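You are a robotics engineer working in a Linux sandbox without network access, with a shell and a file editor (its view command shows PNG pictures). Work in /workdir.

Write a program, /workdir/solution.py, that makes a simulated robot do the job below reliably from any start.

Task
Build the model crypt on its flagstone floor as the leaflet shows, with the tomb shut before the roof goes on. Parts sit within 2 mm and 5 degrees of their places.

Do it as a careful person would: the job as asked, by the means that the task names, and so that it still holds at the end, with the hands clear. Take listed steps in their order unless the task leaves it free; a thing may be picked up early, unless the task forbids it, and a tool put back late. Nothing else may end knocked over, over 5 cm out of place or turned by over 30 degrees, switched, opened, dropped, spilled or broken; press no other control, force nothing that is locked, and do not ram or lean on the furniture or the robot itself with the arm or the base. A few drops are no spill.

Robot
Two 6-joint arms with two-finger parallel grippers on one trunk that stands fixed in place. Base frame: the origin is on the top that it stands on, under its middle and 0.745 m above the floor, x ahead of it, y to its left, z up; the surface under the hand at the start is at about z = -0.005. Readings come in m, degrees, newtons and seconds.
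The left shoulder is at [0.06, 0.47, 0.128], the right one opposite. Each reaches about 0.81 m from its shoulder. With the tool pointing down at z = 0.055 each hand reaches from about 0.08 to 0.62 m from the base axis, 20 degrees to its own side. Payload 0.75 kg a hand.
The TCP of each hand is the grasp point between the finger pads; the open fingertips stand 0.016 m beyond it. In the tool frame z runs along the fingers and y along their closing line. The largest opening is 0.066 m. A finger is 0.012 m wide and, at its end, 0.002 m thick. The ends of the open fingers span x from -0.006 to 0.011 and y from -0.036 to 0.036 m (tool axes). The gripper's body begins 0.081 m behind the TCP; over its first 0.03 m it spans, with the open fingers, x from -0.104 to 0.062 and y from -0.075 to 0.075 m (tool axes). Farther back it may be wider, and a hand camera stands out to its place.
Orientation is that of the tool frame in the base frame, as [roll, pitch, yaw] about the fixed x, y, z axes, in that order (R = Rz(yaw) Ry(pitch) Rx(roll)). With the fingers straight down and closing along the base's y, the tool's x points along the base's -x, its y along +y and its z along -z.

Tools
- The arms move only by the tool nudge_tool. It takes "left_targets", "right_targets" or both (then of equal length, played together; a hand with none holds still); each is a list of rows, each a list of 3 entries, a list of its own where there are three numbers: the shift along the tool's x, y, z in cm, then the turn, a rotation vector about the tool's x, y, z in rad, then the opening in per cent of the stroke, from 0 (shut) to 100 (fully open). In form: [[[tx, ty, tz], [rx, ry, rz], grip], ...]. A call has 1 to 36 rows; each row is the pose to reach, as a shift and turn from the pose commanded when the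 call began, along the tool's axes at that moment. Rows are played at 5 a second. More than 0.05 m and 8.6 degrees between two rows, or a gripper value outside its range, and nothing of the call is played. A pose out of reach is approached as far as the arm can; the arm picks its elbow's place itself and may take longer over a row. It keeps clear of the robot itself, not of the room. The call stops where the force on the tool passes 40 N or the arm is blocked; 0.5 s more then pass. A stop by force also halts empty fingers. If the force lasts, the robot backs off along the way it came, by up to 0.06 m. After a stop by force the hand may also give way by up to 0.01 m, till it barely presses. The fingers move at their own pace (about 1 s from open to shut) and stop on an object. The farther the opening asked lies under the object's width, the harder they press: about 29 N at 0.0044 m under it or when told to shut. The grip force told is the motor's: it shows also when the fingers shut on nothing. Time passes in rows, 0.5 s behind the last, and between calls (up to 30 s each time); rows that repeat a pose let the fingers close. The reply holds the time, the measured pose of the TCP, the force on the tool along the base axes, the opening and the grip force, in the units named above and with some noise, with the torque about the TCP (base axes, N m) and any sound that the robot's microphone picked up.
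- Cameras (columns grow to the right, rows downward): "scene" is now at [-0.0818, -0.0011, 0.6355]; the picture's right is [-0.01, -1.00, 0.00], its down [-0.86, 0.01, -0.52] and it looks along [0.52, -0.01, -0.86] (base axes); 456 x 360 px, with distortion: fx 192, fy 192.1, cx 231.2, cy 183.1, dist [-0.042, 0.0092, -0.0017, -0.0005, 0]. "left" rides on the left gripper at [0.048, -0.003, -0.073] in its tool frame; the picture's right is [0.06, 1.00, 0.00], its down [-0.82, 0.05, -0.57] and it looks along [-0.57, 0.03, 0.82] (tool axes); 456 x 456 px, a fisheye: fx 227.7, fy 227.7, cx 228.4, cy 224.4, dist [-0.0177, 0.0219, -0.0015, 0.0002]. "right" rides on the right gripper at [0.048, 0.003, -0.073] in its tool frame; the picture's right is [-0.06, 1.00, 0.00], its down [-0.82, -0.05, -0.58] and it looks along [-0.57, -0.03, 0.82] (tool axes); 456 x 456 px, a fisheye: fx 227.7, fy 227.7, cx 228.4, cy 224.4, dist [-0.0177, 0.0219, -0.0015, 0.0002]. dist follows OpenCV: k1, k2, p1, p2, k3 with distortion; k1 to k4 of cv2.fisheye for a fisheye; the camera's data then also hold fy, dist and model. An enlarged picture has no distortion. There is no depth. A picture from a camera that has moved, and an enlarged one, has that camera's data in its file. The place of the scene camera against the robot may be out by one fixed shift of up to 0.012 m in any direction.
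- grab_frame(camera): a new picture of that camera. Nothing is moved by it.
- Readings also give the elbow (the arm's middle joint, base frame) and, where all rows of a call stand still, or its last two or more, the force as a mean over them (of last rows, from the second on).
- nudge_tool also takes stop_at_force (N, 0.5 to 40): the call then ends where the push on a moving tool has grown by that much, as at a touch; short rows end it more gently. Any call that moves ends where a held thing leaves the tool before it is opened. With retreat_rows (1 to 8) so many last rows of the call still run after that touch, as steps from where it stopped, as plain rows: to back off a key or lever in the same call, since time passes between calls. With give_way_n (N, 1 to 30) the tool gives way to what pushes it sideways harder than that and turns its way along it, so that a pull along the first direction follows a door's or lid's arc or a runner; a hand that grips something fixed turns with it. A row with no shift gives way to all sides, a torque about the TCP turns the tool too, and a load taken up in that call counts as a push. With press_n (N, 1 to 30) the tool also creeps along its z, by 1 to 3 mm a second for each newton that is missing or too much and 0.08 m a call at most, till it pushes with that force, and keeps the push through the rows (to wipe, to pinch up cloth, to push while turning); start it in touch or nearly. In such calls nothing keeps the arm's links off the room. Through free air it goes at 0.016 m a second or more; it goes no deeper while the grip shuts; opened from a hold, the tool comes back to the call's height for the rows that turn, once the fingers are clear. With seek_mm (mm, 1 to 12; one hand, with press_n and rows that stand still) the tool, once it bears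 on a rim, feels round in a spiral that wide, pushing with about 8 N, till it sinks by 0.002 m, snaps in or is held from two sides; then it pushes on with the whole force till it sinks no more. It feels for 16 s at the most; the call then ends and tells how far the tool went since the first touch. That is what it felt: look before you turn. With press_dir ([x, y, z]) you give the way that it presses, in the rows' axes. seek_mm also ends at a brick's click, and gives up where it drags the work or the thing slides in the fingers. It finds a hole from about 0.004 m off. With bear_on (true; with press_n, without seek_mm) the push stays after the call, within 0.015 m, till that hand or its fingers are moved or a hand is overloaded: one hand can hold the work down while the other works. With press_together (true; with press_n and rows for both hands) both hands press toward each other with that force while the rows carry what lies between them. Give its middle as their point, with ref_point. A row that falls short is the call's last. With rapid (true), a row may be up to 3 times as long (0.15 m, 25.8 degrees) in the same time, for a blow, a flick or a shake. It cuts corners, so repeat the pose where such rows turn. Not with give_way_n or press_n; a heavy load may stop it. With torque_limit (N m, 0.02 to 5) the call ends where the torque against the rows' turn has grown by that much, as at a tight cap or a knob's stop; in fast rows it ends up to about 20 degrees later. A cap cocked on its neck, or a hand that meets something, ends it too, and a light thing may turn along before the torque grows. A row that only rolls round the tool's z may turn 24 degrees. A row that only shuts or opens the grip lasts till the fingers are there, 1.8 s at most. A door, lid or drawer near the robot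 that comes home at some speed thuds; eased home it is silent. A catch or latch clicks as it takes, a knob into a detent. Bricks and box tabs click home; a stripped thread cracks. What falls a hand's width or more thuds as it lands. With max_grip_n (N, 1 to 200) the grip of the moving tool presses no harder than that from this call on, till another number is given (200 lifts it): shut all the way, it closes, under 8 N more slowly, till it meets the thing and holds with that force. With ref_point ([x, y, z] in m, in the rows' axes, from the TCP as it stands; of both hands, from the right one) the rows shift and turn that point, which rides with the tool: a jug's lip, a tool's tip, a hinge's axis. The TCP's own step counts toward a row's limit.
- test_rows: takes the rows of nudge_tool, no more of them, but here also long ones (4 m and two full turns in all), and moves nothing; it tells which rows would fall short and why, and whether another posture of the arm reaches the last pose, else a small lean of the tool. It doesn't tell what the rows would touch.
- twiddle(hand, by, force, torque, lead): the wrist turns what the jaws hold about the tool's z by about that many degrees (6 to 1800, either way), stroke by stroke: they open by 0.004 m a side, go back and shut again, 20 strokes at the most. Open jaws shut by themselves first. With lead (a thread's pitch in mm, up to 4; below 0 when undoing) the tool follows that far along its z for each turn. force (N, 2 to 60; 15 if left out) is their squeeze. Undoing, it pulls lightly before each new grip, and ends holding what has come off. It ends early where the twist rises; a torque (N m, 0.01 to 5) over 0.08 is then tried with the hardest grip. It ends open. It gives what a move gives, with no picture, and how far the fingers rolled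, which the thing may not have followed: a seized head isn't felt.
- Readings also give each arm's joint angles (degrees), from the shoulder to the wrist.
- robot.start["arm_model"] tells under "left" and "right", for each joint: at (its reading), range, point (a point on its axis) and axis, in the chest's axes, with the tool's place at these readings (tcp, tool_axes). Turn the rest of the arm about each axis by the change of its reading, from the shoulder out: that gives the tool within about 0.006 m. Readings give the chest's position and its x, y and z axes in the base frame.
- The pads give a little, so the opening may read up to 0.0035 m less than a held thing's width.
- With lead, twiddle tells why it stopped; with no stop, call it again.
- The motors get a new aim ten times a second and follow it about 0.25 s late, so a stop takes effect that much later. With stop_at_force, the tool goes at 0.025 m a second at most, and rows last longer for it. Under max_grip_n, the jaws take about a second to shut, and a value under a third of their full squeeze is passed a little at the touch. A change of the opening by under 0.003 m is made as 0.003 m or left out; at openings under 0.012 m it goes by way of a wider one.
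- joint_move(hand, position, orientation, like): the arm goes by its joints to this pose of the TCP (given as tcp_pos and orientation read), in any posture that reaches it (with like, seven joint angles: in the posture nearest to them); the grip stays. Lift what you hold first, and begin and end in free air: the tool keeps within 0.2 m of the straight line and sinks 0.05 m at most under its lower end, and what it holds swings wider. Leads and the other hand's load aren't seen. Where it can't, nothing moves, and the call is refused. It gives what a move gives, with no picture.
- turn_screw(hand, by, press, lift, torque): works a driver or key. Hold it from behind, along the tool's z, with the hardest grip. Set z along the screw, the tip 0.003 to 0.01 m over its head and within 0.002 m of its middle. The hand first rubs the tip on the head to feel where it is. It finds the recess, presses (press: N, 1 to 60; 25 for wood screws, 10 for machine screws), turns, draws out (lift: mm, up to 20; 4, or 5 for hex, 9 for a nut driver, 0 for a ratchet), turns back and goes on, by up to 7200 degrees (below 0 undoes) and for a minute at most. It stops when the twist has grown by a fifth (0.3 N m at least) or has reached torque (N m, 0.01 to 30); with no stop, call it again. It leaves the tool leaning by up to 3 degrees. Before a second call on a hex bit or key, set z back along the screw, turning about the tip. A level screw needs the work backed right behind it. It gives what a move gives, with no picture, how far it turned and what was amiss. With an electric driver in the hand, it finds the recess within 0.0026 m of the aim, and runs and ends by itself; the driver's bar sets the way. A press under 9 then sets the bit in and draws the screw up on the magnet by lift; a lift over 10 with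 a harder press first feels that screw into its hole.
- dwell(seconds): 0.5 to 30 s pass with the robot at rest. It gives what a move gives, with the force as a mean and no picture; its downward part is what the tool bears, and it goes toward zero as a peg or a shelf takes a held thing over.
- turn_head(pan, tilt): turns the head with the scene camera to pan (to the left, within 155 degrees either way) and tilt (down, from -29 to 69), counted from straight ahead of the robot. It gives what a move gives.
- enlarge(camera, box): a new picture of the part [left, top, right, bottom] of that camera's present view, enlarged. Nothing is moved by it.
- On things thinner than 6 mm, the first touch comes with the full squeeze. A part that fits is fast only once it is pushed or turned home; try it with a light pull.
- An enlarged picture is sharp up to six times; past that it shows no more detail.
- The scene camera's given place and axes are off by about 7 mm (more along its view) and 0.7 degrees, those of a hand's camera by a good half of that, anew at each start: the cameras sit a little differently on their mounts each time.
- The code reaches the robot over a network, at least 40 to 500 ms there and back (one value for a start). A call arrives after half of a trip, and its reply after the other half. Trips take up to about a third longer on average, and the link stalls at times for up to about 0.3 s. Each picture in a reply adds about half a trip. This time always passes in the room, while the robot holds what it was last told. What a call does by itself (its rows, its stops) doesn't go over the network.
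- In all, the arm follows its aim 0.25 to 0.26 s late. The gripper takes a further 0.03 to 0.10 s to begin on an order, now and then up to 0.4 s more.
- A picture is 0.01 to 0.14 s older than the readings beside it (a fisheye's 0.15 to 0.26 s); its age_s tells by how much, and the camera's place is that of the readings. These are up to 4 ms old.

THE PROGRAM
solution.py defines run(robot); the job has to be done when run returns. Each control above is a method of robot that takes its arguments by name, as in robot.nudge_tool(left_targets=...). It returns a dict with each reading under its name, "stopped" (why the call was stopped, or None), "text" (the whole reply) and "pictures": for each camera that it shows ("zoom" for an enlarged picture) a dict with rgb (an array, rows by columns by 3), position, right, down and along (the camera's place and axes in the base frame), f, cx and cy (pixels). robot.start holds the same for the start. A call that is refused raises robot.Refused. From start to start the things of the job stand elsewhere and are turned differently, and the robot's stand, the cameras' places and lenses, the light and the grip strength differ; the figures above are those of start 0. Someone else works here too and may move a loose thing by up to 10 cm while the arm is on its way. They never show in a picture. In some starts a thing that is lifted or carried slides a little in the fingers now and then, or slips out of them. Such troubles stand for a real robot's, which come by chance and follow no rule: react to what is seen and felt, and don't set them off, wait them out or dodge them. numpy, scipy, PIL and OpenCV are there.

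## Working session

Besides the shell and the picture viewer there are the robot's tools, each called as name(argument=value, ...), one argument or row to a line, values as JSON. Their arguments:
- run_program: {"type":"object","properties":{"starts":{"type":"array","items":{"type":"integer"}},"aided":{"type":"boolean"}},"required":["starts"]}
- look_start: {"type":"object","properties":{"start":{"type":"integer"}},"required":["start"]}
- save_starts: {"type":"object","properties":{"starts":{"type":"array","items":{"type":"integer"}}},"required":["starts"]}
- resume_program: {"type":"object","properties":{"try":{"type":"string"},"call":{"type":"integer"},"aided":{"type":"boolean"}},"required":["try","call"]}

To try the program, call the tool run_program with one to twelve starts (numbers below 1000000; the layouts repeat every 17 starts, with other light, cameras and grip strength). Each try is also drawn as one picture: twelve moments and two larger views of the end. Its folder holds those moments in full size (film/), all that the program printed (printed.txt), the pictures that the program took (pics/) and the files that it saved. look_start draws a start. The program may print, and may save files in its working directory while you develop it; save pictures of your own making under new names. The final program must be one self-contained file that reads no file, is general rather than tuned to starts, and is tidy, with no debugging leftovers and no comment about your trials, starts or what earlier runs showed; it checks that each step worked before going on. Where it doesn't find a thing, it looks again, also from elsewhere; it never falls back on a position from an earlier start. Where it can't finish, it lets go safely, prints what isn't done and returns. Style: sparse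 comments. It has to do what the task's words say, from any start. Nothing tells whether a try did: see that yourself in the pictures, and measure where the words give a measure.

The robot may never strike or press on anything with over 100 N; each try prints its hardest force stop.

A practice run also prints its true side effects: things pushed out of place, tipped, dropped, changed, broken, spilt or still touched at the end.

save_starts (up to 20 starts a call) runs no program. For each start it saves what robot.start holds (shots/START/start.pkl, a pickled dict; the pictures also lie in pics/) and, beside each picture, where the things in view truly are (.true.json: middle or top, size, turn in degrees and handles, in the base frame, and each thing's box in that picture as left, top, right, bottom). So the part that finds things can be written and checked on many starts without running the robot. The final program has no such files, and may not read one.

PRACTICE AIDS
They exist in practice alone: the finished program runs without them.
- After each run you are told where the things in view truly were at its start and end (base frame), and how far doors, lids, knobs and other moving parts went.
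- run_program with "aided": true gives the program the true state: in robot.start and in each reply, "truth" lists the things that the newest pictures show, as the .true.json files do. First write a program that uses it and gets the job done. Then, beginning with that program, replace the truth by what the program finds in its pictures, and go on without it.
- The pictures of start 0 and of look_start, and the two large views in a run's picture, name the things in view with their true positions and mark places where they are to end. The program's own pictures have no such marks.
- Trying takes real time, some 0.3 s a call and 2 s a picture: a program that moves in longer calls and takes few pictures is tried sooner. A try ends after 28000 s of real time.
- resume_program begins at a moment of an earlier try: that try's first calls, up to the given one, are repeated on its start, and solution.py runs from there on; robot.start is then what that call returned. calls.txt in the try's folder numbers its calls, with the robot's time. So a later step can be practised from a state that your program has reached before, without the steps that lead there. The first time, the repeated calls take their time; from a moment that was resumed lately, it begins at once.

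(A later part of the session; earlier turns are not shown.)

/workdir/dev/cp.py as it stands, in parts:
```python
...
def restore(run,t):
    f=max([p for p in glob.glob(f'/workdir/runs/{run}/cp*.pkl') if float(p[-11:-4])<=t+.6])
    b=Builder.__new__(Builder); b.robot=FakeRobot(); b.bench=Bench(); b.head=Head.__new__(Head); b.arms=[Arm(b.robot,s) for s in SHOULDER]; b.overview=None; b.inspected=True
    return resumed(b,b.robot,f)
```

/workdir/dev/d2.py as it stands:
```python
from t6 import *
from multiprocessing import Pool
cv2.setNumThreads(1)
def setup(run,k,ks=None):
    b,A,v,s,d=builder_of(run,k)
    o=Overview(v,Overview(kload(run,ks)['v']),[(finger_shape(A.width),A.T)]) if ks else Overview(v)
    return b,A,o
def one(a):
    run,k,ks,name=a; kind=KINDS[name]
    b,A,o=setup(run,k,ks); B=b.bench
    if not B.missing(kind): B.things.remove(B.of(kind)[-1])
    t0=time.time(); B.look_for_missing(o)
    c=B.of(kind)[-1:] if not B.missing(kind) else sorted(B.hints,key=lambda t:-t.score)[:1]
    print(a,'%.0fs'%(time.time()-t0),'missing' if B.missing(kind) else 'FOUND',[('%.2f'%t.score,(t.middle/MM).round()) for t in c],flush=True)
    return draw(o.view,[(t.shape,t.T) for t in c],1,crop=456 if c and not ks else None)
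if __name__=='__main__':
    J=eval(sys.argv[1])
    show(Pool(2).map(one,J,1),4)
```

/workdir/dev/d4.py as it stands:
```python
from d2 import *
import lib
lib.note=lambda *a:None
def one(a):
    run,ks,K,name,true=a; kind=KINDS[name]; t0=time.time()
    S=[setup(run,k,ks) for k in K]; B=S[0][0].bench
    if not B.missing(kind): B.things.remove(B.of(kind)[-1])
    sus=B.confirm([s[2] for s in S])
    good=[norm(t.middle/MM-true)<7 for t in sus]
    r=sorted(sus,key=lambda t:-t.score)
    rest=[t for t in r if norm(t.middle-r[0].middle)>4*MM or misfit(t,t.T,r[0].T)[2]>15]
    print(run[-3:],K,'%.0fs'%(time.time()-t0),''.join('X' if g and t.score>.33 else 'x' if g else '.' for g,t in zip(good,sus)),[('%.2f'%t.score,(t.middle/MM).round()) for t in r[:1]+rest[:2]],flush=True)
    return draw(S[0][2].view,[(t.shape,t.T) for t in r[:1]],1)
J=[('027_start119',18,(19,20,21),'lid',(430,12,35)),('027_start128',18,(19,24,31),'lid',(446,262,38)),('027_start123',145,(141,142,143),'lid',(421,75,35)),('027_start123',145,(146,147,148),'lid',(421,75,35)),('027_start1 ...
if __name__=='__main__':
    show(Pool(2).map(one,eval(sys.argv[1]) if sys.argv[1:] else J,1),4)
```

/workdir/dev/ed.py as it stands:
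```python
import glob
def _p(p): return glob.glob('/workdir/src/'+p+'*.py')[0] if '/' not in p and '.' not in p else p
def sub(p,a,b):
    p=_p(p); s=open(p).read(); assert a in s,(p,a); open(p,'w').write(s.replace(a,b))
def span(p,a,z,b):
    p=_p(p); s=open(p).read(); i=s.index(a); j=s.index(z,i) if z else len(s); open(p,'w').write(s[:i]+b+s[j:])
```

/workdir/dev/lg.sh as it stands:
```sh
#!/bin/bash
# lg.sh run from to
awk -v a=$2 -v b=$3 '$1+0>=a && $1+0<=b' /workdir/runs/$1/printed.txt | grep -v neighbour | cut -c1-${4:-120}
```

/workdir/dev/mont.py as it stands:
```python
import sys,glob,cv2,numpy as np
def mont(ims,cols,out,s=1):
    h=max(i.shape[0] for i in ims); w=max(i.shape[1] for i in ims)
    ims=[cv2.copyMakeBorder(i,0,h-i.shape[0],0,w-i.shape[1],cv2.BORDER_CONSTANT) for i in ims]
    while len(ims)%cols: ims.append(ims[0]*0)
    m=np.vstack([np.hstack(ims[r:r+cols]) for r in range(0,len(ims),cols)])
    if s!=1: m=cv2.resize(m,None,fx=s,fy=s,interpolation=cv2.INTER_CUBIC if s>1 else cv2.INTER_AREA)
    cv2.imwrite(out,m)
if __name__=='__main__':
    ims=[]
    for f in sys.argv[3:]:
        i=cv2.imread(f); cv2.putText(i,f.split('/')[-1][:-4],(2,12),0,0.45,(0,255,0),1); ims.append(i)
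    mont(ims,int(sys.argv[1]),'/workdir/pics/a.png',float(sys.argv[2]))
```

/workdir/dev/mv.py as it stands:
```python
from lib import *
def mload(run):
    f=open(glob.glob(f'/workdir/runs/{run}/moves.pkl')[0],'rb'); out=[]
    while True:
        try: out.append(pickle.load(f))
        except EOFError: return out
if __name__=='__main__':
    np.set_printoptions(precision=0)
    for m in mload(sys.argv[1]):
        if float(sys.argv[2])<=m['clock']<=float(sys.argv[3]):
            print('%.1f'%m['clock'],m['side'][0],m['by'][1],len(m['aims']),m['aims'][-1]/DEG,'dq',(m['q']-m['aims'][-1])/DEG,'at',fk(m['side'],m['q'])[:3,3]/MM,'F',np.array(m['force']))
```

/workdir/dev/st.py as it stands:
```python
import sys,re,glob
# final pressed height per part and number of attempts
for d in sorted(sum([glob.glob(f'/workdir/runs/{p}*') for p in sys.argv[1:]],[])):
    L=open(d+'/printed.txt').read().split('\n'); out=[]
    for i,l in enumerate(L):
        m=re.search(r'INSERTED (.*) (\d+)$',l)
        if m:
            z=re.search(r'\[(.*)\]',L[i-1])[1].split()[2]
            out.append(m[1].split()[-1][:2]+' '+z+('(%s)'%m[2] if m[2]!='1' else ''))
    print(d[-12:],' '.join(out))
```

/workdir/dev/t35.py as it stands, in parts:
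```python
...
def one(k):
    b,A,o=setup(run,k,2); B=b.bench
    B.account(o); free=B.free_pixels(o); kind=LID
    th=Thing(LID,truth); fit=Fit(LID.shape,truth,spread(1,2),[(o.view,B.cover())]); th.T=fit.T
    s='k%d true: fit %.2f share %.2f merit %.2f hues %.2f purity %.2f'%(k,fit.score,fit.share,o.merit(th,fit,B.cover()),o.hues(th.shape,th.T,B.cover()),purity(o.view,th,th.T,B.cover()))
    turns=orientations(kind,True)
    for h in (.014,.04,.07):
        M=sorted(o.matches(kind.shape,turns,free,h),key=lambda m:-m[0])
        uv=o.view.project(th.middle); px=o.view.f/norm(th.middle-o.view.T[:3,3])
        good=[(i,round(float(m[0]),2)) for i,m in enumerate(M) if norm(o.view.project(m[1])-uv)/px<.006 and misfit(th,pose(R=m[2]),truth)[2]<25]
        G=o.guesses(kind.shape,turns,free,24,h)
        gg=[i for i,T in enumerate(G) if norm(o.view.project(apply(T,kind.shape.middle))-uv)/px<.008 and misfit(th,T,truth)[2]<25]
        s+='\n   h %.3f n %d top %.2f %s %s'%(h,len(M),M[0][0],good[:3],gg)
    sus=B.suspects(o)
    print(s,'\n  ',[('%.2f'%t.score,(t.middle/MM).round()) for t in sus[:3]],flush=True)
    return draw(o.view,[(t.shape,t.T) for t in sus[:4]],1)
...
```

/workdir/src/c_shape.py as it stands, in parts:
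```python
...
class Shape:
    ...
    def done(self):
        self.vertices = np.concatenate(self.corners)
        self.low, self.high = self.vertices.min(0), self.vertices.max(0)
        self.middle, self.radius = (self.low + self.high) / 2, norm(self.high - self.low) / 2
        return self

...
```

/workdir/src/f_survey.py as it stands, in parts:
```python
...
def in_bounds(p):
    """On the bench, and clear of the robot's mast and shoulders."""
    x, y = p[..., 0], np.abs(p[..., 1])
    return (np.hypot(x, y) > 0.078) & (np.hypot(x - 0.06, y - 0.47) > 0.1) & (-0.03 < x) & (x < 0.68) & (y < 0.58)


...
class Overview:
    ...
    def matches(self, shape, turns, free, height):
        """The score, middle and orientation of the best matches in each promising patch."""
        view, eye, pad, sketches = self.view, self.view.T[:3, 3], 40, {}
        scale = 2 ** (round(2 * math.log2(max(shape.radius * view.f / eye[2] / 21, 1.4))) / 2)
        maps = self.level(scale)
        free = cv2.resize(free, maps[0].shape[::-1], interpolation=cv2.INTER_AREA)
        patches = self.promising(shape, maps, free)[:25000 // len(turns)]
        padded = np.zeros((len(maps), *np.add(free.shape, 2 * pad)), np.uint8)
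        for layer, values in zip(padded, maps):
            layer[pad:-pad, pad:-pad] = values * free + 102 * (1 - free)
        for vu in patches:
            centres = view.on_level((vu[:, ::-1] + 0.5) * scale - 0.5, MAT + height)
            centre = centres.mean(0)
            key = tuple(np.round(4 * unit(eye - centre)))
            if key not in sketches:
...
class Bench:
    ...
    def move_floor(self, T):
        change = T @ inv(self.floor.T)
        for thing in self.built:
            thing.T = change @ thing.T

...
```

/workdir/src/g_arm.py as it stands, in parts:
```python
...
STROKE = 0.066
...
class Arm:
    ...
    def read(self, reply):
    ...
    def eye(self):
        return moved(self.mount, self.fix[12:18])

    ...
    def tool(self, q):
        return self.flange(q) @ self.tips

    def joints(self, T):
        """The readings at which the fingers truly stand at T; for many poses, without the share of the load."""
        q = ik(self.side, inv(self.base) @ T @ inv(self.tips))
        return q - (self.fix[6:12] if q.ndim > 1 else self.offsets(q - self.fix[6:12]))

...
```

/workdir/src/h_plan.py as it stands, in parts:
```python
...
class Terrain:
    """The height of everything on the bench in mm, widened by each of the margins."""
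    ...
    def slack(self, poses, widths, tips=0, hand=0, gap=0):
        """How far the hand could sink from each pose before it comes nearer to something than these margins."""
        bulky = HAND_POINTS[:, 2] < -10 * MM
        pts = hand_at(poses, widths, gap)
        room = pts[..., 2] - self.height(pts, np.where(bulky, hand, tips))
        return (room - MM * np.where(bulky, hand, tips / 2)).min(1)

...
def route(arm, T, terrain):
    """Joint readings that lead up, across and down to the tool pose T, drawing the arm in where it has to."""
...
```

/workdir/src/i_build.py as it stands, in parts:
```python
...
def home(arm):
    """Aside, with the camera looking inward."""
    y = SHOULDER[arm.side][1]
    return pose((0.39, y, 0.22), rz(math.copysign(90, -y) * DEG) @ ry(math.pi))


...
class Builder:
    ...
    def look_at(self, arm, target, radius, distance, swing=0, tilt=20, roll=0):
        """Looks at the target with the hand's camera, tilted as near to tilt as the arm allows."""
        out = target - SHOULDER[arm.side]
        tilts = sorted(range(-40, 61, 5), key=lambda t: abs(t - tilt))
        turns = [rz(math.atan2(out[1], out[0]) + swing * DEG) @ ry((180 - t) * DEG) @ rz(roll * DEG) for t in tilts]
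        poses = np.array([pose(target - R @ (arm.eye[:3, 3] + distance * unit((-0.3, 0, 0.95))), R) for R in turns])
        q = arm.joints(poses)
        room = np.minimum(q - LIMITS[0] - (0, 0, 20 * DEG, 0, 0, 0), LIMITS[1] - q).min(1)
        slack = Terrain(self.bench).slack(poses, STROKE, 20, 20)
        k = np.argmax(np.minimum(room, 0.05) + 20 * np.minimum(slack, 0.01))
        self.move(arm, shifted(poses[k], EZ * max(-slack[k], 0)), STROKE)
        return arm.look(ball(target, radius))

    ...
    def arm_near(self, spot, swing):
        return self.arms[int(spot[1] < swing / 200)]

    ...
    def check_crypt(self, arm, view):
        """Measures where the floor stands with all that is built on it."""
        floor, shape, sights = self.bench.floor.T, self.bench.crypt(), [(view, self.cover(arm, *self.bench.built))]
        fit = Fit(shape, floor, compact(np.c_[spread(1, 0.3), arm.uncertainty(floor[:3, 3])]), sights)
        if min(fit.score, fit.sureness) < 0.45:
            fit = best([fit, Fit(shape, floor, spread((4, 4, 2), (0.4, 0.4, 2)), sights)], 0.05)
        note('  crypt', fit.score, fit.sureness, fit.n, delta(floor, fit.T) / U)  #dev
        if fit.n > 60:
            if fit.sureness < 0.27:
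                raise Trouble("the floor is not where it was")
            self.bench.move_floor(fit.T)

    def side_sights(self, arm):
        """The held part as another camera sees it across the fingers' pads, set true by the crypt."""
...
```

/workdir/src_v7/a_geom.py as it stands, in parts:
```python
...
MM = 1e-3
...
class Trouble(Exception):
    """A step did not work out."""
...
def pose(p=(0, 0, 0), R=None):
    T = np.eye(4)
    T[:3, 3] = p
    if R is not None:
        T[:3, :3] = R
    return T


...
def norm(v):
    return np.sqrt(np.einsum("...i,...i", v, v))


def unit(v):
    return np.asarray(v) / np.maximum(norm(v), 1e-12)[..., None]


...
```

```bash
cd /workdir/dev; python3 - <<'E'
from ed import *
sub('f_','[:25000 // len(turns)]','[:(150000 if self.close else 25000) // len(turns)]')
E
sed -i "s/sus=B.suspects(o)/t0=time.time(); sus=B.suspects(o); s+=' %.0fs'%(time.time()-t0)/" t35.py; timeout 550 python3 t35.py
```

```text
k3 true: fit 0.56 share 0.93 merit 0.25 hues 1.00 purity 1.00
   h 0.014 n 948 top 0.47 [] []
   h 0.040 n 948 top 0.41 [] []
   h 0.070 n 948 top 0.35 [] [] 11s 
   [('0.26', array([319.,  22.,  39.])), ('0.26', array([320.,  22.,  39.])), ('0.22', array([331.,  24.,  44.]))]
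k4 true: fit 0.50 share 1.00 merit 0.38 hues 1.00 purity 1.00
   h 0.014 n 852 top 0.50 [(76, 0.35)] []
   h 0.040 n 852 top 0.47 [] []
   h 0.070 n 852 top 0.39 [] [] 14s 
   [('0.28', array([326.,  11.,  40.])), ('0.19', array([333.,  60.,  54.])), ('0.19', array([328.,  12.,  41.]))]
k5 true: fit 0.60 share 1.00 merit 0.37 hues 1.00 purity 1.00
   h 0.014 n 756 top 0.50 [] []
   h 0.040 n 756 top 0.45 [(1, 0.45)] [1]
   h 0.070 n 756 top 0.38 [] [] 12s 
   [('0.38', array([323.,  14.,  36.])), ('0.22', array([321.,  12.,  28.])), ('0.18', array([310.,  38.,  72.]))]
k6 true: fit 0.58 share 0.96 merit 0.43 hues 1.00 purity 1.00
   h 0.014 n 840 top 0.51 [] []
   h 0.040 n 840 top 0.48 [(4, 0.45), (10, 0.45)] [4]
   h 0.070 n 840 top 0.39 [] [] 12s 
   [('0.43', array([324.,  13.,  36.])), ('0.30', array([318.,   9.,  33.])), ('0.21', array([327.,  14.,  29.]))]
k8 true: fit 0.54 share 0.85 merit 0.28 hues 0.99 purity 1.00
   h 0.014 n 804 top 0.44 [] []
   h 0.040 n 804 top 0.35 [(21, 0.31)] []
   h 0.070 n 804 top 0.32 [(49, 0.28)] [] 11s 
   [('0.26', array([328.,  19.,  27.])), ('0.25', array([323.,  25.,  41.])), ('0.19', array([324.,  25.,  39.]))]
k7 true: fit 0.50 share 0.91 merit 0.22 hues 1.00 purity 1.00
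   h 0.014 n 1080 top 0.39 [(27, 0.32)] []
   h 0.040 n 1080 top 0.36 [] []
   h 0.070 n 1080 top 0.33 [] [] 14s 
   [('0.29', array([322.,  16.,  29.])), ('0.23', array([320.,  14.,  47.])), ('0.22', array([325.,  25.,  45.]))]
k41 true: fit 0.60 share 1.00 merit 0.37 hues 1.00 purity 0.99
   h 0.014 n 744 top 0.54 [] []
   h 0.040 n 744 top 0.44 [(24, 0.41)] []
   h 0.070 n 744 top 0.37 [] [] 12s 
   [('0.15', array([323.,  17.,  40.])), ('0.15', array([315.,  84.,  76.])), ('0.15', array([321.,  74.,  47.]))]
k40 true: fit 0.49 share 1.00 merit 0.39 hues 1.00 purity 1.00
   h 0.014 n 840 top 0.53 [] []
   h 0.040 n 840 top 0.47 [] []
   h 0.070 n 840 top 0.35 [] [] 14s 
   [('0.25', array([309.,  21.,  72.])), ('0.21', array([332.,  63.,  50.])), ('0.21', array([314.,  62.,  46.]))]
k42 true: fit 0.59 share 0.99 merit 0.41 hues 1.00 purity 1.00
   h 0.014 n 840 top 0.48 [] []
   h 0.040 n 840 top 0.46 [(18, 0.42)] [6]
   h 0.070 n 840 top 0.38 [] [] 14s 
   [('0.41', array([324.,  13.,  35.])), ('0.19', array([325.,  12.,  32.])), ('0.19', array([335.,  34.,  77.]))]
```

```bash
cd /workdir/dev; cat t6.py cp.py; grep -n -B1 -A8 "def leaflet_shape" ../src/d_parts.py; grep -n "LEAFLET" ../src/d_parts*.py
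```

```text
from cp import *
from kv import *
import lib
lib.keep=lambda *a: ''
def builder_of(run,k):
    d=kload(run,k); b=Builder.__new__(Builder); b.bench=Bench(); b.robot=FakeRobot(); b.arms=[Arm(b.robot,s) for s in SHOULDER]; lib.DEV['b']=b
    b.bench.mat,b.bench.mat_half=d['mat']; s=None
    for n,T,sub,pl in d['things']:
        t=Thing(KINDS.get(n,WALL),T); t.name,t.shape,t.goal=n,shape_of(n),pl or None; b.bench.things.append(t)
        if sub: s=t
    for t in b.bench.built[1:]: t.goal=min([g for g in GOALS if g.name==t.name],key=lambda g:norm((b.bench.floor.T@g.T-t.T)[:3,3]))
    class A: held=None; T=d['tool']; width=d['width']
    return b,A,d['v'],s,d
if __name__=='__main__':
  for run in sys.argv[1:]:
    for l in open(f'/workdir/runs/{run}/printed.txt'):
        if ' identify ' in l and float(l.split('[')[0].split()[-3])<.5:
            print('OLD',l.strip()); b,A,v,s,d=builder_of(run,int(l.split()[-1][1:])); t0=time.time()
            try: b.identify(A,v,s)
            except Trouble as e: print(e)
from mv import *
class FakeRobot:
    class Refused(Exception): pass
    start=load('/workdir/shots/0/start.pkl')
def restore(run,t):
    f=max([p for p in glob.glob(f'/workdir/runs/{run}/cp*.pkl') if float(p[-11:-4])<=t+.6])
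    b=Builder.__new__(Builder); b.robot=FakeRobot(); b.bench=Bench(); b.head=Head.__new__(Head); b.arms=[Arm(b.robot,s) for s in SHOULDER]; b.overview=None; b.inspected=True
    return resumed(b,b.robot,f)
118-
119:def leaflet_shape():
120-    s = Shape()
121-    rings = [oblong(6, 440, z, (0.36 * z, 0)) for z in range(0, 281, 20)]
122-    for pair in zip(rings, rings[1:]):
123-        s.loft(*pair, lines=False)
124-    return s.done()
125-
126-
127-def trunk_shape():
../src/d_parts2.py:49:LEAFLET = Kind("leaflet", leaflet_shape(), 1, 1)
```

```bash
cd /workdir/dev; python3 - <<'E'
J=eval(open('J.txt').read()); J.append(('044_start145',2,(4,5,6),'lid',(324,13,35))); open('J.txt','w').write(repr(J))
E
timeout 560 python3 d4.py "$(cat J.txt)" 2>&1 | tail -12; cat d8.py
```

```text
123 (5, 6, 7) 40s .x.x.................x........ [('0.31', array([420.,  71.,  41.])), ('0.29', array([420.,  69.,  48.])), ('0.28', array([424.,  68.,  48.]))]
123 (2, 3, 4) 49s .Xxx...x...............x...... [('0.38', array([422.,  77.,  36.])), ('0.28', array([421.,  73.,  35.])), ('0.18', array([414.,  62.,  63.]))]
119 (2, 3, 4) 43s XXX.......X.x.x.....XXxxxx.... [('0.56', array([425.,   8.,  31.])), ('0.22', array([425.,   9.,  39.])), ('0.21', array([426.,   7.,  33.]))]
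119 (5, 6, 7) 44s XXx.......XXX...x...XX.xx..... [('0.56', array([425.,   8.,  30.])), ('0.36', array([425.,  10.,  34.])), ('0.36', array([425.,  10.,  34.]))]
128 (2, 3, 4) 39s XXXX..X...XX.Xxx.............. [('0.48', array([439., 267.,  35.])), ('0.33', array([441., 267.,  32.])), ('0.30', array([440., 268.,  40.]))]
128 (5, 6, 7) 37s XXXXx.....XXxXxX.x.x.......... [('0.49', array([439., 268.,  35.])), ('0.33', array([441., 267.,  31.])), ('0.31', array([440., 268.,  34.]))]
124 (101, 102, 103) 36s .......X..XX........XXXXX..... [('0.56', array([417., -42.,  40.])), ('0.46', array([422., -49.,  38.])), ('0.46', array([422., -49.,  38.]))]
120 (78, 79, 80) 43s XX.X...x.xXXXXXXX...XX..x..... [('0.52', array([451.,  13.,  51.])), ('0.41', array([451.,  14.,  51.])), ('0.41', array([451.,  14.,  51.]))]
145 (4, 5, 6) 52s x.........X.........Xxxx....x. [('0.52', array([324.,  13.,  34.])), ('0.24', array([326.,  13.,  39.])), ('0.20', array([317.,  13.,  39.]))]
from d2 import *
import lib
lib.note=lambda *a:None
def one(a):
    run,ks,K=a; out=[]
    for kind in PARTS:
        S=[setup(run,k,ks) for k in K]; B=S[0][0].bench
        B.missing=lambda k:int(k is kind); B.name_walls=lambda v:None
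        sus=B.confirm([s[2] for s in S])
        r=sorted(sus,key=lambda t:-t.score)
        out.append('%s %.2f'%(kind.name,r[0].score if r else 0)+(' %s'%(r[0].middle/MM).round() if r and r[0].score>.3 else ''))
    print(run[-3:],K,' | '.join(out),flush=True)
J=[('038_start124',99,(118,119,120)),('038_start124',99,(123,124,125)),('038_start124',136,(141,142,143)),('038_start124',99,(104,105,106)),('038_start124',99,(109,110,111)),('031_start123',1,(2,3,4)),('032_start119',1,(2,3,4)),('033_start128',1,(2,3,4))]
if __name__=='__main__': Pool(2).map(one,J,1)
```

```bash
cd /workdir/dev; cat > t36.py <<'E'
from cp import *
import lib
from multiprocessing import Pool
cv2.setNumThreads(1)
def one(a):
    b=restore(*a); bad=[]; n=0; T0=Terrain(b.bench); lib.Terrain=lambda *a:T0
    notes=[]; lib.note=lambda *a:notes.append(a)
    for x,y,(dist,roll) in itertools.product((0,.14,.31,.48,.55,.6,.67),(-.55,-.38,-.19,0,.19,.38,.55),((.29,0),(.18,-115),(.18,0),(.18,115))):
        spot=np.array([x,y,.02])
        if not in_bounds(spot): continue
        arm=b.arm_near(spot,0); spot=np.r_[max(spot[0], 0.13 - abs(spot[1]) / 3), spot[1:]]
        arm.q=arm.joints(home(arm)); got=[]; notes.clear()
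        b.move=lambda arm,T,o=None: got.append((T,route(arm,T,T0))); arm.look=lambda p:None
        b.look_at(arm,spot,.07,dist,0,5,roll); n+=1
        T,path=got[0]; P=np.array([arm.tool(q) for q in path]); s=T0.slack(P,STROKE,12,12).min(); miss=norm((P[-1]-T)[:3,3])
        if notes or s<0 or miss>.01: bad.append('%s d%.2f r%d tight %s slack %.0f miss %.0f'%(spot[:2],dist,roll,notes and round(notes[0][1]),s/MM,miss/MM))
    print(a,n,len(bad)); print('\n'.join(bad[::max(1,len(bad)//14)]),flush=True)
Pool(2,maxtasksperchild=1).map(one,[('042_start145',737),('042_start144',799)],1)
E
timeout 500 python3 t36.py
```

```text
('042_start144', 799) 192 7
[ 0.67 -0.19] d0.18 r-115 tight [] slack -98 miss 253
[ 0.67 -0.19] d0.18 r0 tight 292 slack -240 miss 247
[ 0.67 -0.19] d0.18 r115 tight [] slack 13 miss 13
[0.67 0.  ] d0.29 r0 tight [] slack 4 miss 372
[0.67 0.  ] d0.18 r-115 tight [] slack 65 miss 49
[0.67 0.  ] d0.18 r0 tight [] slack -88 miss 360
[0.67 0.  ] d0.18 r115 tight [] slack 48 miss 379
('042_start145', 737) 192 17
[ 0.6  -0.38] d0.18 r-115 tight 499 slack -255 miss 119
[ 0.6  -0.38] d0.18 r0 tight [] slack -1 miss 22
[ 0.6  -0.38] d0.18 r115 tight [] slack 37 miss 11
[ 0.6  -0.19] d0.18 r-115 tight [] slack 27 miss 32
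[ 0.6  -0.19] d0.18 r0 tight [] slack 29 miss 33
[ 0.6  -0.19] d0.18 r115 tight [] slack 9 miss 23
[0.6 0. ] d0.18 r-115 tight [] slack -14 miss 33
[0.6 0. ] d0.18 r0 tight [] slack 30 miss 32
[ 0.67 -0.38] d0.18 r-115 tight 298 slack -239 miss 110
[ 0.67 -0.38] d0.18 r0 tight 55 slack -222 miss 94
[ 0.67 -0.38] d0.18 r115 tight 299 slack -236 miss 105
[ 0.67 -0.19] d0.18 r-115 tight 282 slack -233 miss 209
[ 0.67 -0.19] d0.18 r0 tight 290 slack -208 miss 172
[ 0.67 -0.19] d0.18 r115 tight 298 slack -232 miss 205
[0.67 0.  ] d0.18 r-115 tight [] slack 10 miss 328
[0.67 0.  ] d0.18 r0 tight [] slack -55 miss 305
[0.67 0.  ] d0.18 r115 tight [] slack 5 miss 339
```

```bash
cd /workdir/dev; python3 - <<'E'
from ed import *
sub('i_','''        """Looks at the target with the hand's camera, tilted as near to tilt as the arm allows."""''','''        """Looks at the target with the hand's camera, as near to that distance and tilt as there is room for."""''')
sub('i_','''        poses = np.array([pose(target - R @ (arm.eye[:3, 3] + distance * unit((-0.3, 0, 0.95))), R) for R in turns])
''','''        poses = np.array([pose(target - R @ (arm.eye[:3, 3] + (distance + more) * unit((-0.3, 0, 0.95))), R)
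                          for more in (0, 0.05, 0.12, 0.2, 0.3) for R in turns])
''')
E
timeout 500 python3 t36.py
```

```text
('042_start144', 799) 192 0

('042_start145', 737) 192 0
```

```bash
cd /workdir; python3 - <<'E'
import glob
for f in sorted(glob.glob('runs/0[34]*/printed.txt')):
    leg=''; low=[]
    for l in open(f):
        w=l.split()
        if len(w)>3 and w[1]=='LEG': leg=w[3]+l[l.rfind('['):].strip()
        if len(w)>4 and w[1]=='crypt' and w[0].isdigit() and float(w[3])<.35: low.append('%s %s %s/%s n%s'%(w[0],leg,w[2],w[3],w[4]))
    if low: print(f[5:17],len(low),'; '.join(sorted(low,key=lambda s:s.split('/')[1])[:3]))
E
grep -n -B3 -A6 "sureness" src/e_fit.py
```

```text
035_start123 1 1754 roof[30.0 30.0] 0.30/0.32 n700
039_start126 1 1812 roof[30.8 30.0] 0.35/0.33 n700
039_start129 1 346 lid[20.0 19.6] 0.75/0.33 n700
042_start144 1 822 roof[39.9 39.9] 0.24/0.26 n700
042_start145 1 173 well[20.0 20.0] 0.74/0.32 n700
042_start147 1 492 pillar[10.1 10.2] 0.46/0.18 n700
043_start145 2 788 roof[30.1 30.0] 0.15/0.29 n29; 785 roof[30.1 30.0] 0.26/0.29 n700
122-    """The pose near T, within the spread L, at which a shape's edges lie best on those of the pictures.
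123-
124-    sights lists pairs of a view and what covers it. share is the part of the edges that is in sight, and score
125:    the part of those that was found; sureness leaves out the fine joints, which also match one stone farther on.
126-    """
127-
128-    PULL = 0.004
129-
130-    def __init__(self, shape, T, L, sights, search=True, even=False):
131-        self.shape, self.T, self.L, self.sights, self.even = shape, T, L, sights, even
132:        self.score, self.sureness, self.share, self.n = 0.0, 0.0, 0.0, 0
133-        self.x, self.found, self.edges, self.hits = np.zeros(L.shape[1]), [], None, None
134-        if search and self.gather(4, 300):
135-            self.search()
136-        self.refine()
137-
138-    def gather(self, reach, count):
--
196-        self.score, self.edges = score, self.found[0]
197-        self.n, self.share = sum(e.n for e in self.found), max(e.share for e in self.found)
198-        bold = self.edges.weight * (self.edges.marks[:, STYLE] != FINE)
199:        self.sureness = (bold @ self.hits + 8) / (bold.sum() + 20)
200-
201-
202-def best(fits, lead=0.0):
203-    """The best of the fits, the first being given a lead."""
204-    return max(fits, key=lambda fit: fit.score + lead * (fit is fits[0]))
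```

```bash
cd /workdir/dev; rm -f ../pics/a.png; python3 kv.py 042_start144 1.5 3 -134 134 135 && echo ok; python3 st.py 04[12] | cut -c1-200
```

```text
ok
041_start135 to -0.4 we -0.0 li 0.0 pi -0.1 pi -0.3 pi 0.5 pi -0.4 pi 0.0 pi -0.2 wa -0.3 wa -0.4(2) wa 0.4 wa -0.1 wa -0.6 wa 0.2 ro -0.9(2) ba -0.0 ba 0.1 br 0.2 br 0.3
041_start136 to -0.2 we 0.8 li 0.7 pi 0.1 pi 0.2 pi 0.1 pi 0.4 pi -0.6 pi -0.2 wa 0.4 wa -0.1 wa 0.5 wa 0.4 wa -0.2 wa 0.8 ro 0.0 ba 0.5(5) ba -0.4 br 0.9 br 0.8
041_start137 to -0.3 we -0.0 li -0.1 pi -0.1 pi 0.2 pi -0.4 pi 0.0 pi -0.3 pi 0.5 wa 0.2 wa -0.0 wa 0.1 wa 0.4 wa -0.0 wa -0.1 ro 0.2 ba 0.1 ba -0.5 br 1.4 br 1.0
041_start138 to -0.5 we 0.5 li 0.2 pi -0.1 pi -0.2 pi -0.1 pi -0.5 pi 0.4 pi -0.0 wa -0.2 wa -0.5 wa 0.7 wa 0.3 wa -0.1 wa -0.2 ro -0.5(2) ba 0.3 ba -0.2 br 0.7 br 0.8
041_start139 to -0.0 we 0.8 li 0.6 pi 0.5 pi -0.1 pi 0.2 pi -0.7 pi -0.1 pi -0.2 wa 0.4 wa 0.2 wa 0.9 wa -0.4 wa 0.1 wa -0.3 ro -0.8 ba 0.5 ba 0.3 br 0.8 br 1.6
041_start140 to 0.0 we 0.6 li 0.1 pi -0.8 pi -0.4 pi -0.2 pi -0.6 pi -0.5 pi -0.4 wa 0.3 wa -0.2 wa 0.1 wa 0.1 wa -0.5 wa -0.4 ro -0.7 ba -0.2 ba 0.5 br 1.1 br 0.8
041_start141 to -0.1 we 0.3 li 0.6 pi -0.0 pi -0.2 pi -0.7 pi -0.2 pi -0.5 pi -0.3 wa 0.4(2) wa 0.1 wa 0.0 wa -0.3(2) wa -0.7 wa -0.6 ro -1.5 ba -0.2 ba 0.3 br 0.8 br 1.6
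041_start142 to -0.2 we 0.6 li 0.4 pi -0.4(2) pi 1.0 pi -0.2 pi -0.2 pi 0.2 pi 0.2 wa 1.0 wa 0.1 wa 0.5 wa 0.2 wa -0.3(2) wa -0.0 ro -0.7 ba 0.3 ba 0.0 br 1.3 br 1.2
042_start143 
042_start144 to 0.1 we 0.5 li 0.1 pi -0.1 pi -0.0 pi -0.0 pi -0.1 pi -0.4 pi 0.0 wa -0.1 wa 0.6 wa 0.3 wa 0.0 wa -0.5 wa -0.4 ro -1.4 ba 0.1 ba 0.7 br 1.2 br 1.3(2)
042_start145 to 0.1 we 0.7 li -0.0 pi 0.4 pi -0.1 pi 0.2(2) pi 0.2 pi 0.8 pi 0.2 wa 0.6 wa 0.3 wa 0.1 wa 0.5 wa -0.4 wa -0.1
042_start146 to -0.6 we 0.7 li 0.4 pi 0.1 pi 0.6 pi 0.1(2) pi -0.1(7) pi -0.3(4) pi -0.0 wa 0.7 wa 0.3 wa 0.1 wa -0.2 wa 0.3 wa 0.3 ro -0.4 ba 0.4 ba 0.1 br 1.6 br 1.5
042_start147 to -0.1 we 0.1 li 0.5 pi 0.0 pi 0.1 pi -0.2 pi 0.1 pi 0.5 pi -1.2 wa -0.4 wa -0.2 wa -0.9 wa 0.3 wa -0.1 wa -0.6 ro -0.9 ba 0.1 ba -0.2 br 0.7(2) br 1.4
042_start149 to -0.6 we 0.1 li 0.1 pi 0.1 pi -0.7 pi -1.0 pi -0.3 pi -0.9 pi 0.4 wa 0.3 wa 0.3 wa 0.1 wa -0.8 wa 0.1 wa -0.2 ro -1.0 ba -0.0 ba 0.2 br 1.2 br 1.2
042_start150 to -0.8 we 0.4 li -0.1 pi 0.2(2) pi 0.1 pi -0.2 pi -0.4(2) pi -0.6(2) pi -0.1 wa 0.0 wa 0.3 wa 0.1 wa 0.0 wa -0.4 wa 1.0 ro -0.3 ba 0.8 ba -1.2 br 0.9 br 1.2
042_start151 to 0.1 we 0.3 li 0.6 pi -0.3 pi 0.2 pi 0.1 pi 0.1 pi -0.3(2) pi -0.2 wa 0.3 wa -0.1 wa -0.7(3) wa 0.2 wa -0.5 wa -0.5 ro -0.3 ba -0.1 ba 0.3 br 0.9 br 1.1
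042_start165 to -0.3 we 0.2 li -0.1 pi 0.1 pi -0.3 pi 0.0 pi 0.2(3) pi -0.3 pi 0.0 wa 0.1 wa -0.4(2) wa 0.2 wa 0.4 wa -0.2 wa -0.2(2) ro -0.8 ba -0.3 ba -0.1 br 1.1 br 1.2
```

View /workdir/pics/a.png

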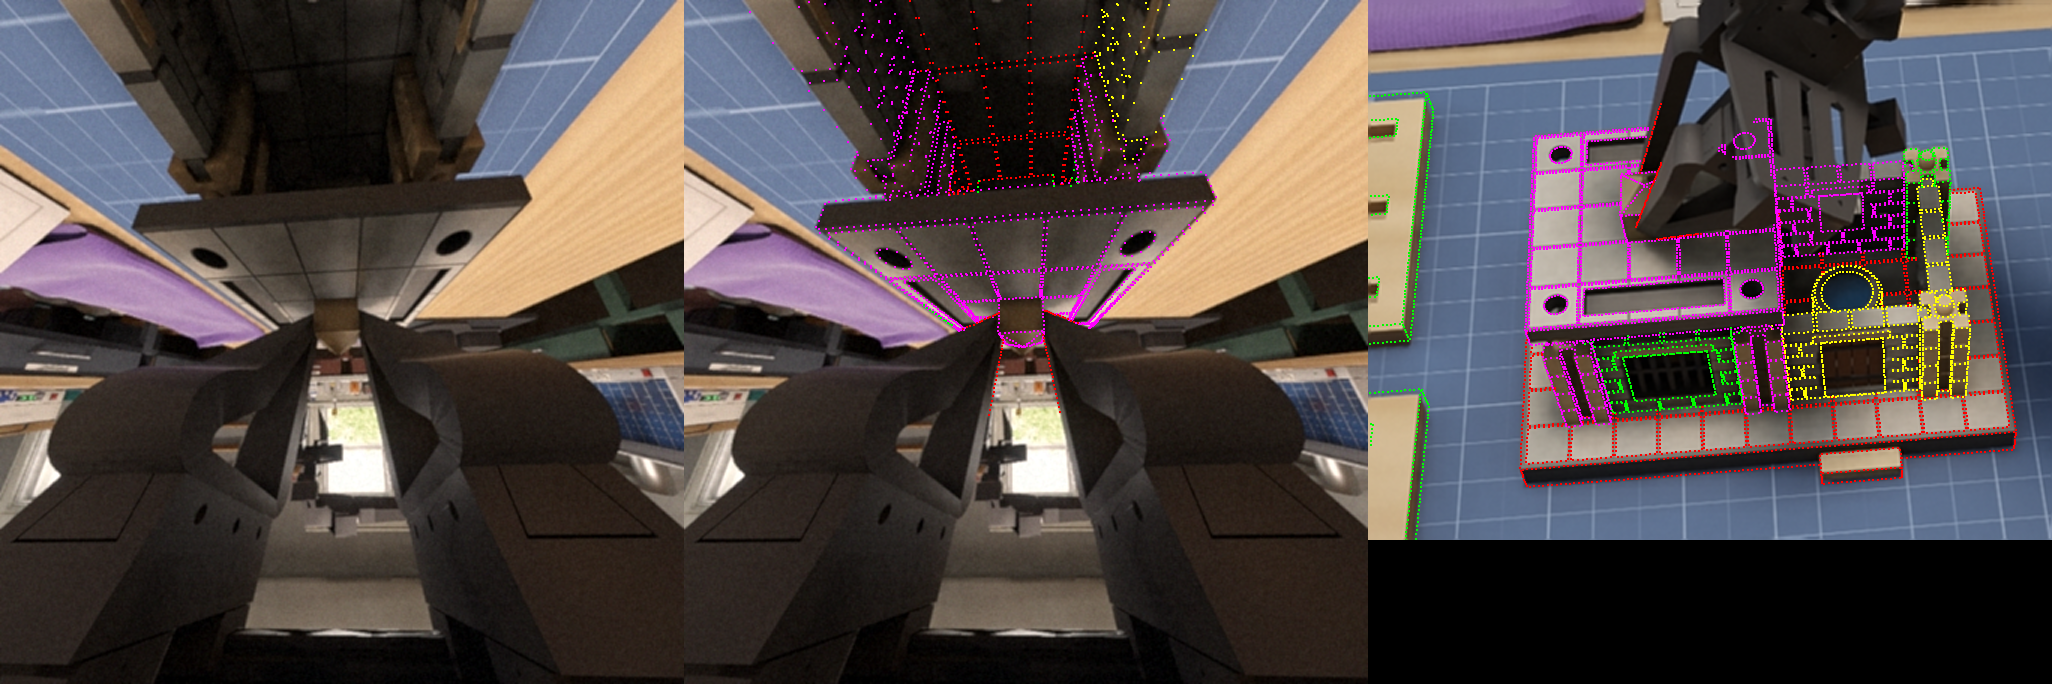

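```bash
cd /workdir/dev; python3 - <<'E'
from ed import *
sub('i_','''        if fit.n > 60:
            if fit.sureness < 0.27:
                raise Trouble("the floor is not where it was")
            self.bench.move_floor(fit.T)
''','''        if fit.n < 60:
            return
        if fit.sureness > 0.27:
            self.bench.move_floor(fit.T)
        elif not (arm.held and self.side_sights(arm)):  # a held part may put the crypt in the shade
            raise Trouble("the floor is not where it was")
''')
E
grep -n "LEG\|INSERTED" ../runs/042_start146/printed.txt | sed -n 9,18p | cut -c1-120
```

```text
90:239 LEG left pillar to [-80.0 -40.0 0.0] 4.63 [50.7 39.8]
109:286 INSERTED pillar 1
112:291 LEG right pillar to None 3.66 [20.9 20.0]
122:337 LEG right pillar to [-80.0 40.0 0.0] 0.80 [40.0 50.3]
149:386 INSERTED pillar 2
152:391 LEG left pillar to [0.0 -40.0 0.0] 1.54 [41.8 50.0]
219:482 INSERTED pillar 7
222:486 LEG left pillar to [80.0 -40.0 0.0] 0.91 [41.1 50.4]
259:540 INSERTED pillar 4
262:545 LEG right pillar to [80.0 40.0 0.0] 0.05 [0.1 0.7]
```

```bash
cd /workdir/dev; ./lg.sh 042_start146 391 486 110 | grep -v "side\|crypt"; rm -f ../pics/a.png; ls ../runs/042_start146 | grep -c "^k"
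```

```text
391   seated pillar 0.66 0.66 0.99 [0.4 0.2 0.3] 0.39
391 LEG left pillar to [0.0 -40.0 0.0] 1.54 [41.8 50.0]
402 identify pillar 0.66 0.68 1.00 [-1.7 0.5 -1.5 -0.2 1.2 -0.1] k52
406   hover 1 [-0.5 0.1 0.3] [0.1 -0.0 -0.2 0.0 -0.1 0.0]
409   down 1 0.66 [-0.1 0.7 0.4 -0.1 -0.9 0.1] [-0.7 -0.5 -0.1 -0.1 0.3 -0.1]
411   grip 19.10 [0.7 -1.1 0.5 -0.0 1.1 -0.2]
420   hold 0.52 [51.8 51.8 51.8] 0.99 [0.5 -0.4 -0.8 -0.3 -0.0 -0.9] k53 k54
428   hover 3 [-0.2 0.4 -0.3] [0.6 -0.3 1.3 0.0 -0.2 -0.0]
429   hold 0.51 [50.8 50.9 50.9] 0.99 [0.3 0.1 -0.0 -0.3 0.2 -0.5] k55 k56
429   seat 7.02 6.88 [0.1 -0.1 6.9 -0.5 -0.2 0.7]
432   hold 0.52 [51.9 52.0 51.9] 0.99 [-0.0 0.1 -0.1 -0.5 0.1 -0.1] k57 k58
435   hover 1 [-0.5 -0.5 0.2] [0.8 -0.1 1.2 -0.0 -0.1 0.0]
436   hold 0.50 [49.9 50.0 50.0] 0.99 [-0.2 0.0 0.2 0.0 -0.3 0.1] k59 k60
436   seat 8.22 7.95 [0.7 -1.7 7.8 -0.6 -1.1 -0.2]
439   hold 0.52 [52.2 52.1 52.1] 0.99 [0.3 0.1 -0.3 -0.4 0.4 -0.2] k61 k62
444   hover 3 [0.1 0.3 -0.4] [0.9 0.0 1.9 0.1 -0.2 0.1]
445   hold 0.50 [50.2 50.0 50.0] 0.99 [-0.1 0.1 -0.1 -0.1 0.1 0.1] k63 k64
445   seat 8.17 8.01 [0.3 -1.5 8.0 -0.4 -0.5 0.0]
448   hold 0.52 [52.2 52.2 52.2] 0.99 [0.2 0.0 -0.1 -0.2 0.3 -0.1] k65 k66
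450   hover 1 [0.0 -0.4 1.0] [0.9 0.2 1.4 0.1 -0.3 0.0]
451   hold 0.49 [49.3 49.2 49.2] 0.99 [0.6 0.2 -0.4 -0.1 0.9 0.2] k67 k68
451   seat 7.01 6.94 [0.7 -0.4 7.0 -0.0 0.3 0.2]
454   hold 0.53 [52.6 52.7 52.6] 0.99 [-0.0 0.0 -0.2 0.1 0.2 0.2] k69 k70
460   hover 3 [0.8 -0.3 0.5] [-0.0 -0.6 1.3 0.0 -0.2 -0.1]
461   hold 0.48 [48.2 48.2 48.2] 0.99 [-0.2 0.1 0.1 -0.2 -0.1 0.0] k71 k72
461   seat 8.29 8.03 [-0.5 -1.6 7.9 -0.5 -1.1 -0.1]
464   hold 0.51 [50.6 50.7 50.7] 0.99 [0.3 -0.0 -0.2 -0.1 0.3 -0.3] k73 k74
469   hover 3 [-0.1 -0.6 0.0] [0.6 -0.6 1.7 0.0 -0.3 -0.1]
470   hold 0.49 [48.7 48.6 48.7] 0.99 [-0.2 0.1 0.2 0.0 -0.3 0.2] k75 k76
470   seat 8.22 7.95 [1.1 -3.1 7.8 -0.6 -1.0 -0.6]
473   hold 0.50 [50.3 50.5 50.4] 0.99 [-0.0 -0.0 -0.1 0.2 0.2 0.1] k77 k78
475   hover 1 [0.3 0.7 0.5] [0.6 -0.8 1.5 0.0 -0.2 -0.1]
477   hold 0.48 [47.6 47.7 47.7] 0.96 [-0.2 0.1 0.1 -0.3 -0.1 0.3] k79 k80
477   seat 4.50 4.29 [-0.7 0.5 4.2 0.3 -0.8 -0.4]
479   lower -2.50 [0.0 0.6 -0.1 0.3 -0.3 -0.2]
479   hold 0.54 [53.8 53.8 53.8] 0.93 [0.2 -0.0 -0.1 0.1 0.3 0.0] k81 k82
479   seat 0.02 -0.04 [0.2 0.1 -0.0 0.3 -0.1 -0.3]
482   lower -3.50 [0.2 0.2 -0.1 0.3 -0.1 0.1]
482 INSERTED pillar 7
486   seated pillar 0.58 0.58 0.98 [0.3 0.1 0.4] -0.01
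486 LEG left pillar to [80.0 -40.0 0.0] 0.91 [41.1 50.4]
207
```

```bash
cd /workdir; cp -r src src_v8; cat src/[a-i]*.py | grep -v '#dev' > solution.py; python3 dev/unused.py solution.py; grep -n '.\{121,\}' solution.py; wc solution.py; python3 -c "
import solution,time" && echo imports; cat src/a_geom.py src/b_view.py | grep -v '#dev'
```

```text
def run
undefined set()
  2447  15442 119923 solution.py
imports
"""Builds the model crypt.

Things are found by fitting the edges of their shapes to pictures, and each arm is calibrated on the crypt's floor.
Every grasp and insertion is checked with the cameras. After a setback the bench is surveyed afresh, and the next
move is planned from what lies there. Poses are 4 x 4 matrices, in m and rad unless said otherwise.
"""
import collections
import contextlib
import functools
import itertools
import math

import cv2
import numpy as np
from numpy.linalg import inv
from scipy.optimize import linear_sum_assignment
from scipy.spatial import cKDTree
from scipy.spatial.transform import Rotation

MM = 1e-3
DEG = math.pi / 180
EX, EY, EZ = np.eye(3)


class Trouble(Exception):
    """A step did not work out."""


# ---------------------------------------------------------------- geometry

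def rot(v):
    return cv2.Rodrigues(np.asarray(v, float))[0]


def rotvec(R):
    w = np.array([R[2, 1] - R[1, 2], R[0, 2] - R[2, 0], R[1, 0] - R[0, 1]]) / 2
    s, c = math.sqrt(w @ w), (R[0, 0] + R[1, 1] + R[2, 2] - 1) / 2
    if c < -0.99:
        return Rotation.from_matrix(R).as_rotvec()
    return w * (math.atan2(s, c) / s) if s > 1e-12 else w


def rx(a):
    c, s = math.cos(a), math.sin(a)
    return np.array([[1, 0, 0], [0, c, -s], [0, s, c]])


def ry(a):
    c, s = math.cos(a), math.sin(a)
    return np.array([[c, 0, s], [0, 1, 0], [-s, 0, c]])


def rz(a):
    c, s = math.cos(a), math.sin(a)
    return np.array([[c, -s, 0], [s, c, 0], [0, 0, 1]])


def pose(p=(0, 0, 0), R=None):
    T = np.eye(4)
    T[:3, 3] = p
    if R is not None:
        T[:3, :3] = R
    return T


def apply(T, pts):
    return np.asarray(pts) @ T[:3, :3].T + T[:3, 3]


def norm(v):
    return np.sqrt(np.einsum("...i,...i", v, v))


def unit(v):
    return np.asarray(v) / np.maximum(norm(v), 1e-12)[..., None]


def shifted(T, d):
    return T + pose(d) - np.eye(4)


def moved(T, d):
    """T shifted by d[:3] and turned about its own origin by d[3:], both in outer axes."""
    return pose(T[:3, 3] + d[:3], rot(d[3:]) @ T[:3, :3])


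def delta(A, B):
    """The d for which moved(A, d) is B."""
    return np.r_[B[:3, 3] - A[:3, 3], rotvec(B[:3, :3] @ A[:3, :3].T)]


def blend(A, B, t):
    return moved(A, t * delta(A, B))


def wrap(a):
    return (a + math.pi) % (2 * math.pi) - math.pi


def yaw_of(T):
    return math.atan2(T[1, 0], T[0, 0])


# ---------------------------------------------------------------- kinematics

SHOULDER = {"left": np.array([0.06, 0.47, 0.128]), "right": np.array([0.06, -0.47, 0.128])}
UPPER, FORE, HAND = math.hypot(0.05955, 0.3), 0.3, 0.1997
CRANK = math.atan2(0.05955, 0.3)
LIMITS = np.array([[-150, -95, 20, -170, 12, -172], [150, 68, 172, 170, 124, 172]]) * DEG


def chain(side, q):
    """Elbow, wrist and tool pose at the six joint angles q."""
    R = rz(q[0])
    elbow = SHOULDER[side] + UPPER * (R @ ry(q[1] + CRANK))[:, 2]
    R = R @ ry(q[1] + q[2])
    wrist = elbow + FORE * R[:, 2]
    R = R @ rz(q[3]) @ ry(q[4]) @ rz(q[5])
    return elbow, wrist, pose(wrist + HAND * R[:, 2], R)


def fk(side, q):
    return chain(side, q)[2]


def ik(side, T):
    """The joint angles for one tool pose or many. Out of reach, the arm stretches toward the pose."""
    w = T[..., :3, 3] - HAND * T[..., :3, 2] - SHOULDER[side]
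    x, y, z = np.moveaxis(w, -1, 0)
    c = np.clip((norm(w) ** 2 - UPPER ** 2 - FORE ** 2) / (2 * UPPER * FORE), -1, math.cos(11 * DEG))
    bend, waist = np.arccos(c), np.arctan2(y, x)
    slope = bend + np.arctan2(np.hypot(x, y), z) - np.arctan2(FORE * np.sin(bend), UPPER + FORE * c)
    across = np.stack([-np.sin(waist), np.cos(waist), 0 * waist], -1)
    fore = np.stack([np.sin(slope) * np.cos(waist), np.sin(slope) * np.sin(waist), np.cos(slope)], -1)
    M = np.stack([np.cross(across, fore), across, fore], -2) @ T[..., :3, :3]
    return np.stack([waist, slope - bend - CRANK, bend + CRANK, np.arctan2(M[..., 1, 2], M[..., 0, 2]),
                     np.arccos(np.clip(M[..., 2, 2], -1, 1)), np.arctan2(M[..., 2, 1], -M[..., 2, 0])], -1)


def jacobian(side, q):
    elbow, wrist, T = chain(side, q)
    across = rz(q[0])[:, 1]
    fore = rz(q[0]) @ ry(q[1] + q[2])
    axes = np.array([EZ, across, across, fore[:, 2], (fore @ rz(q[3]))[:, 1], T[:3, 2]])
    points = np.array([SHOULDER[side], SHOULDER[side], elbow, wrist, wrist, wrist])
    return np.c_[np.cross(axes, T[:3, 3] - points), axes].T


# ---------------------------------------------------------------- pictures

class View:
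    """An undistorted picture and the pose T of its camera."""

    def __init__(self, picture):
        self.rgb = np.ascontiguousarray(picture["rgb"])
        self.f, self.c = picture["f"], np.array([picture["cx"], picture["cy"]])
        u, _, vt = np.linalg.svd(np.c_[picture["right"], picture["down"], picture["along"]])
        self.T = pose(picture["position"], u @ vt)
        self.size = np.array(self.rgb.shape[1::-1])
        self.soft = cv2.GaussianBlur(self.rgb.astype(np.float32), (0, 0), 0.6)
        self.grain = 1 + 0.7 * float(np.percentile(norm(self.soft[2::5, ::5] - self.soft[:-2:5, ::5]), 30))

    def lines(self):
        """The pixels that lie on edges, and how distinct these are."""
        power = np.hypot(*[norm(cv2.Scharr(self.soft, -1, i, 1 - i, scale=1 / 32)) for i in (0, 1)])
        power /= self.grain + self.soft.mean(2) / 80
        v, u = np.nonzero(cv2.Canny(self.soft.astype(np.uint8), 20, 30) * (power > 1.5))
        return np.c_[u, v], 1 / (1 + (4 / power[v, u]) ** 2)

    def project(self, pts):
        p = (pts - self.T[:3, 3]) @ self.T[:3, :3]
        return self.c + self.f * p[..., :2] / np.maximum(p[..., 2:], 1e-3)

    def rays(self, uv):
        d = (np.asarray(uv, float) - self.c) / self.f
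        return np.concatenate([d, np.ones_like(d[..., :1])], -1) @ self.T[:3, :3].T

    def on_level(self, uv, z):
        d = self.rays(uv)
        return self.T[:3, 3] + d * (z - self.T[2, 3]) / d[..., 2:]

    def stood(self, T, z):
        """T set upright, and slid along the line of sight to the height z."""
        return pose(self.on_level(self.project(T[:3, 3]), z), rz(yaw_of(T)))

    def holds(self, uv, margin=2):
        return np.all((uv > margin) & (uv < self.size - 1 - margin), -1)


def sample(image, uv):
    flat = np.ascontiguousarray(uv, np.float32).reshape(-1, 2)
    n = len(flat)
    grid = np.pad(flat, ((0, -n % 512 if n else 512), (0, 0))).reshape(-1, 512, 2)
    out = cv2.remap(image, grid, None, cv2.INTER_LINEAR, borderMode=cv2.BORDER_REPLICATE)
    return out.reshape(-1, *image.shape[2:])[:n].reshape(uv.shape[:-1] + image.shape[2:])


def stitch(tiles):
    """One picture from enlargements that were taken from the same camera pose."""
    f = float(np.median([t["f"] for t in tiles]))
    spans = np.array([[(np.array(p) - (t["cx"], t["cy"])) * f / t["f"] for p in ((0, 0), t["rgb"].shape[1::-1])]
                      for t in tiles])
    low = np.floor(spans[:, 0].min(0))
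    size = tuple(int(n) for n in spans[:, 1].max(0) - low)
    total = np.zeros(size[::-1] + (4,), np.float32)
    for t, span in zip(tiles, spans):
        ramps = [np.clip(np.minimum(np.arange(n), np.arange(n)[::-1]) - 1, 0, 8) for n in t["rgb"].shape[:2]]
        weight = np.outer(*ramps)[..., None].astype(np.float32)
        M = np.c_[np.eye(2) * f / t["f"], span[0] - low]
        total += cv2.warpAffine(np.concatenate([t["rgb"] * weight, weight], 2), M, size)
    for reach, weight in ((5, 1e-2), (15, 1e-4), (61, 1e-6)):
        total += weight * cv2.GaussianBlur(total, (reach, reach), 0)
    total += 1e-8 * total.mean((0, 1))
    rgb = np.dstack([(total[..., k] / total[..., 3]).round().astype(np.uint8) for k in range(3)])
    return dict(tiles[0], rgb=rgb, f=f, cx=-low[0], cy=-low[1])
```

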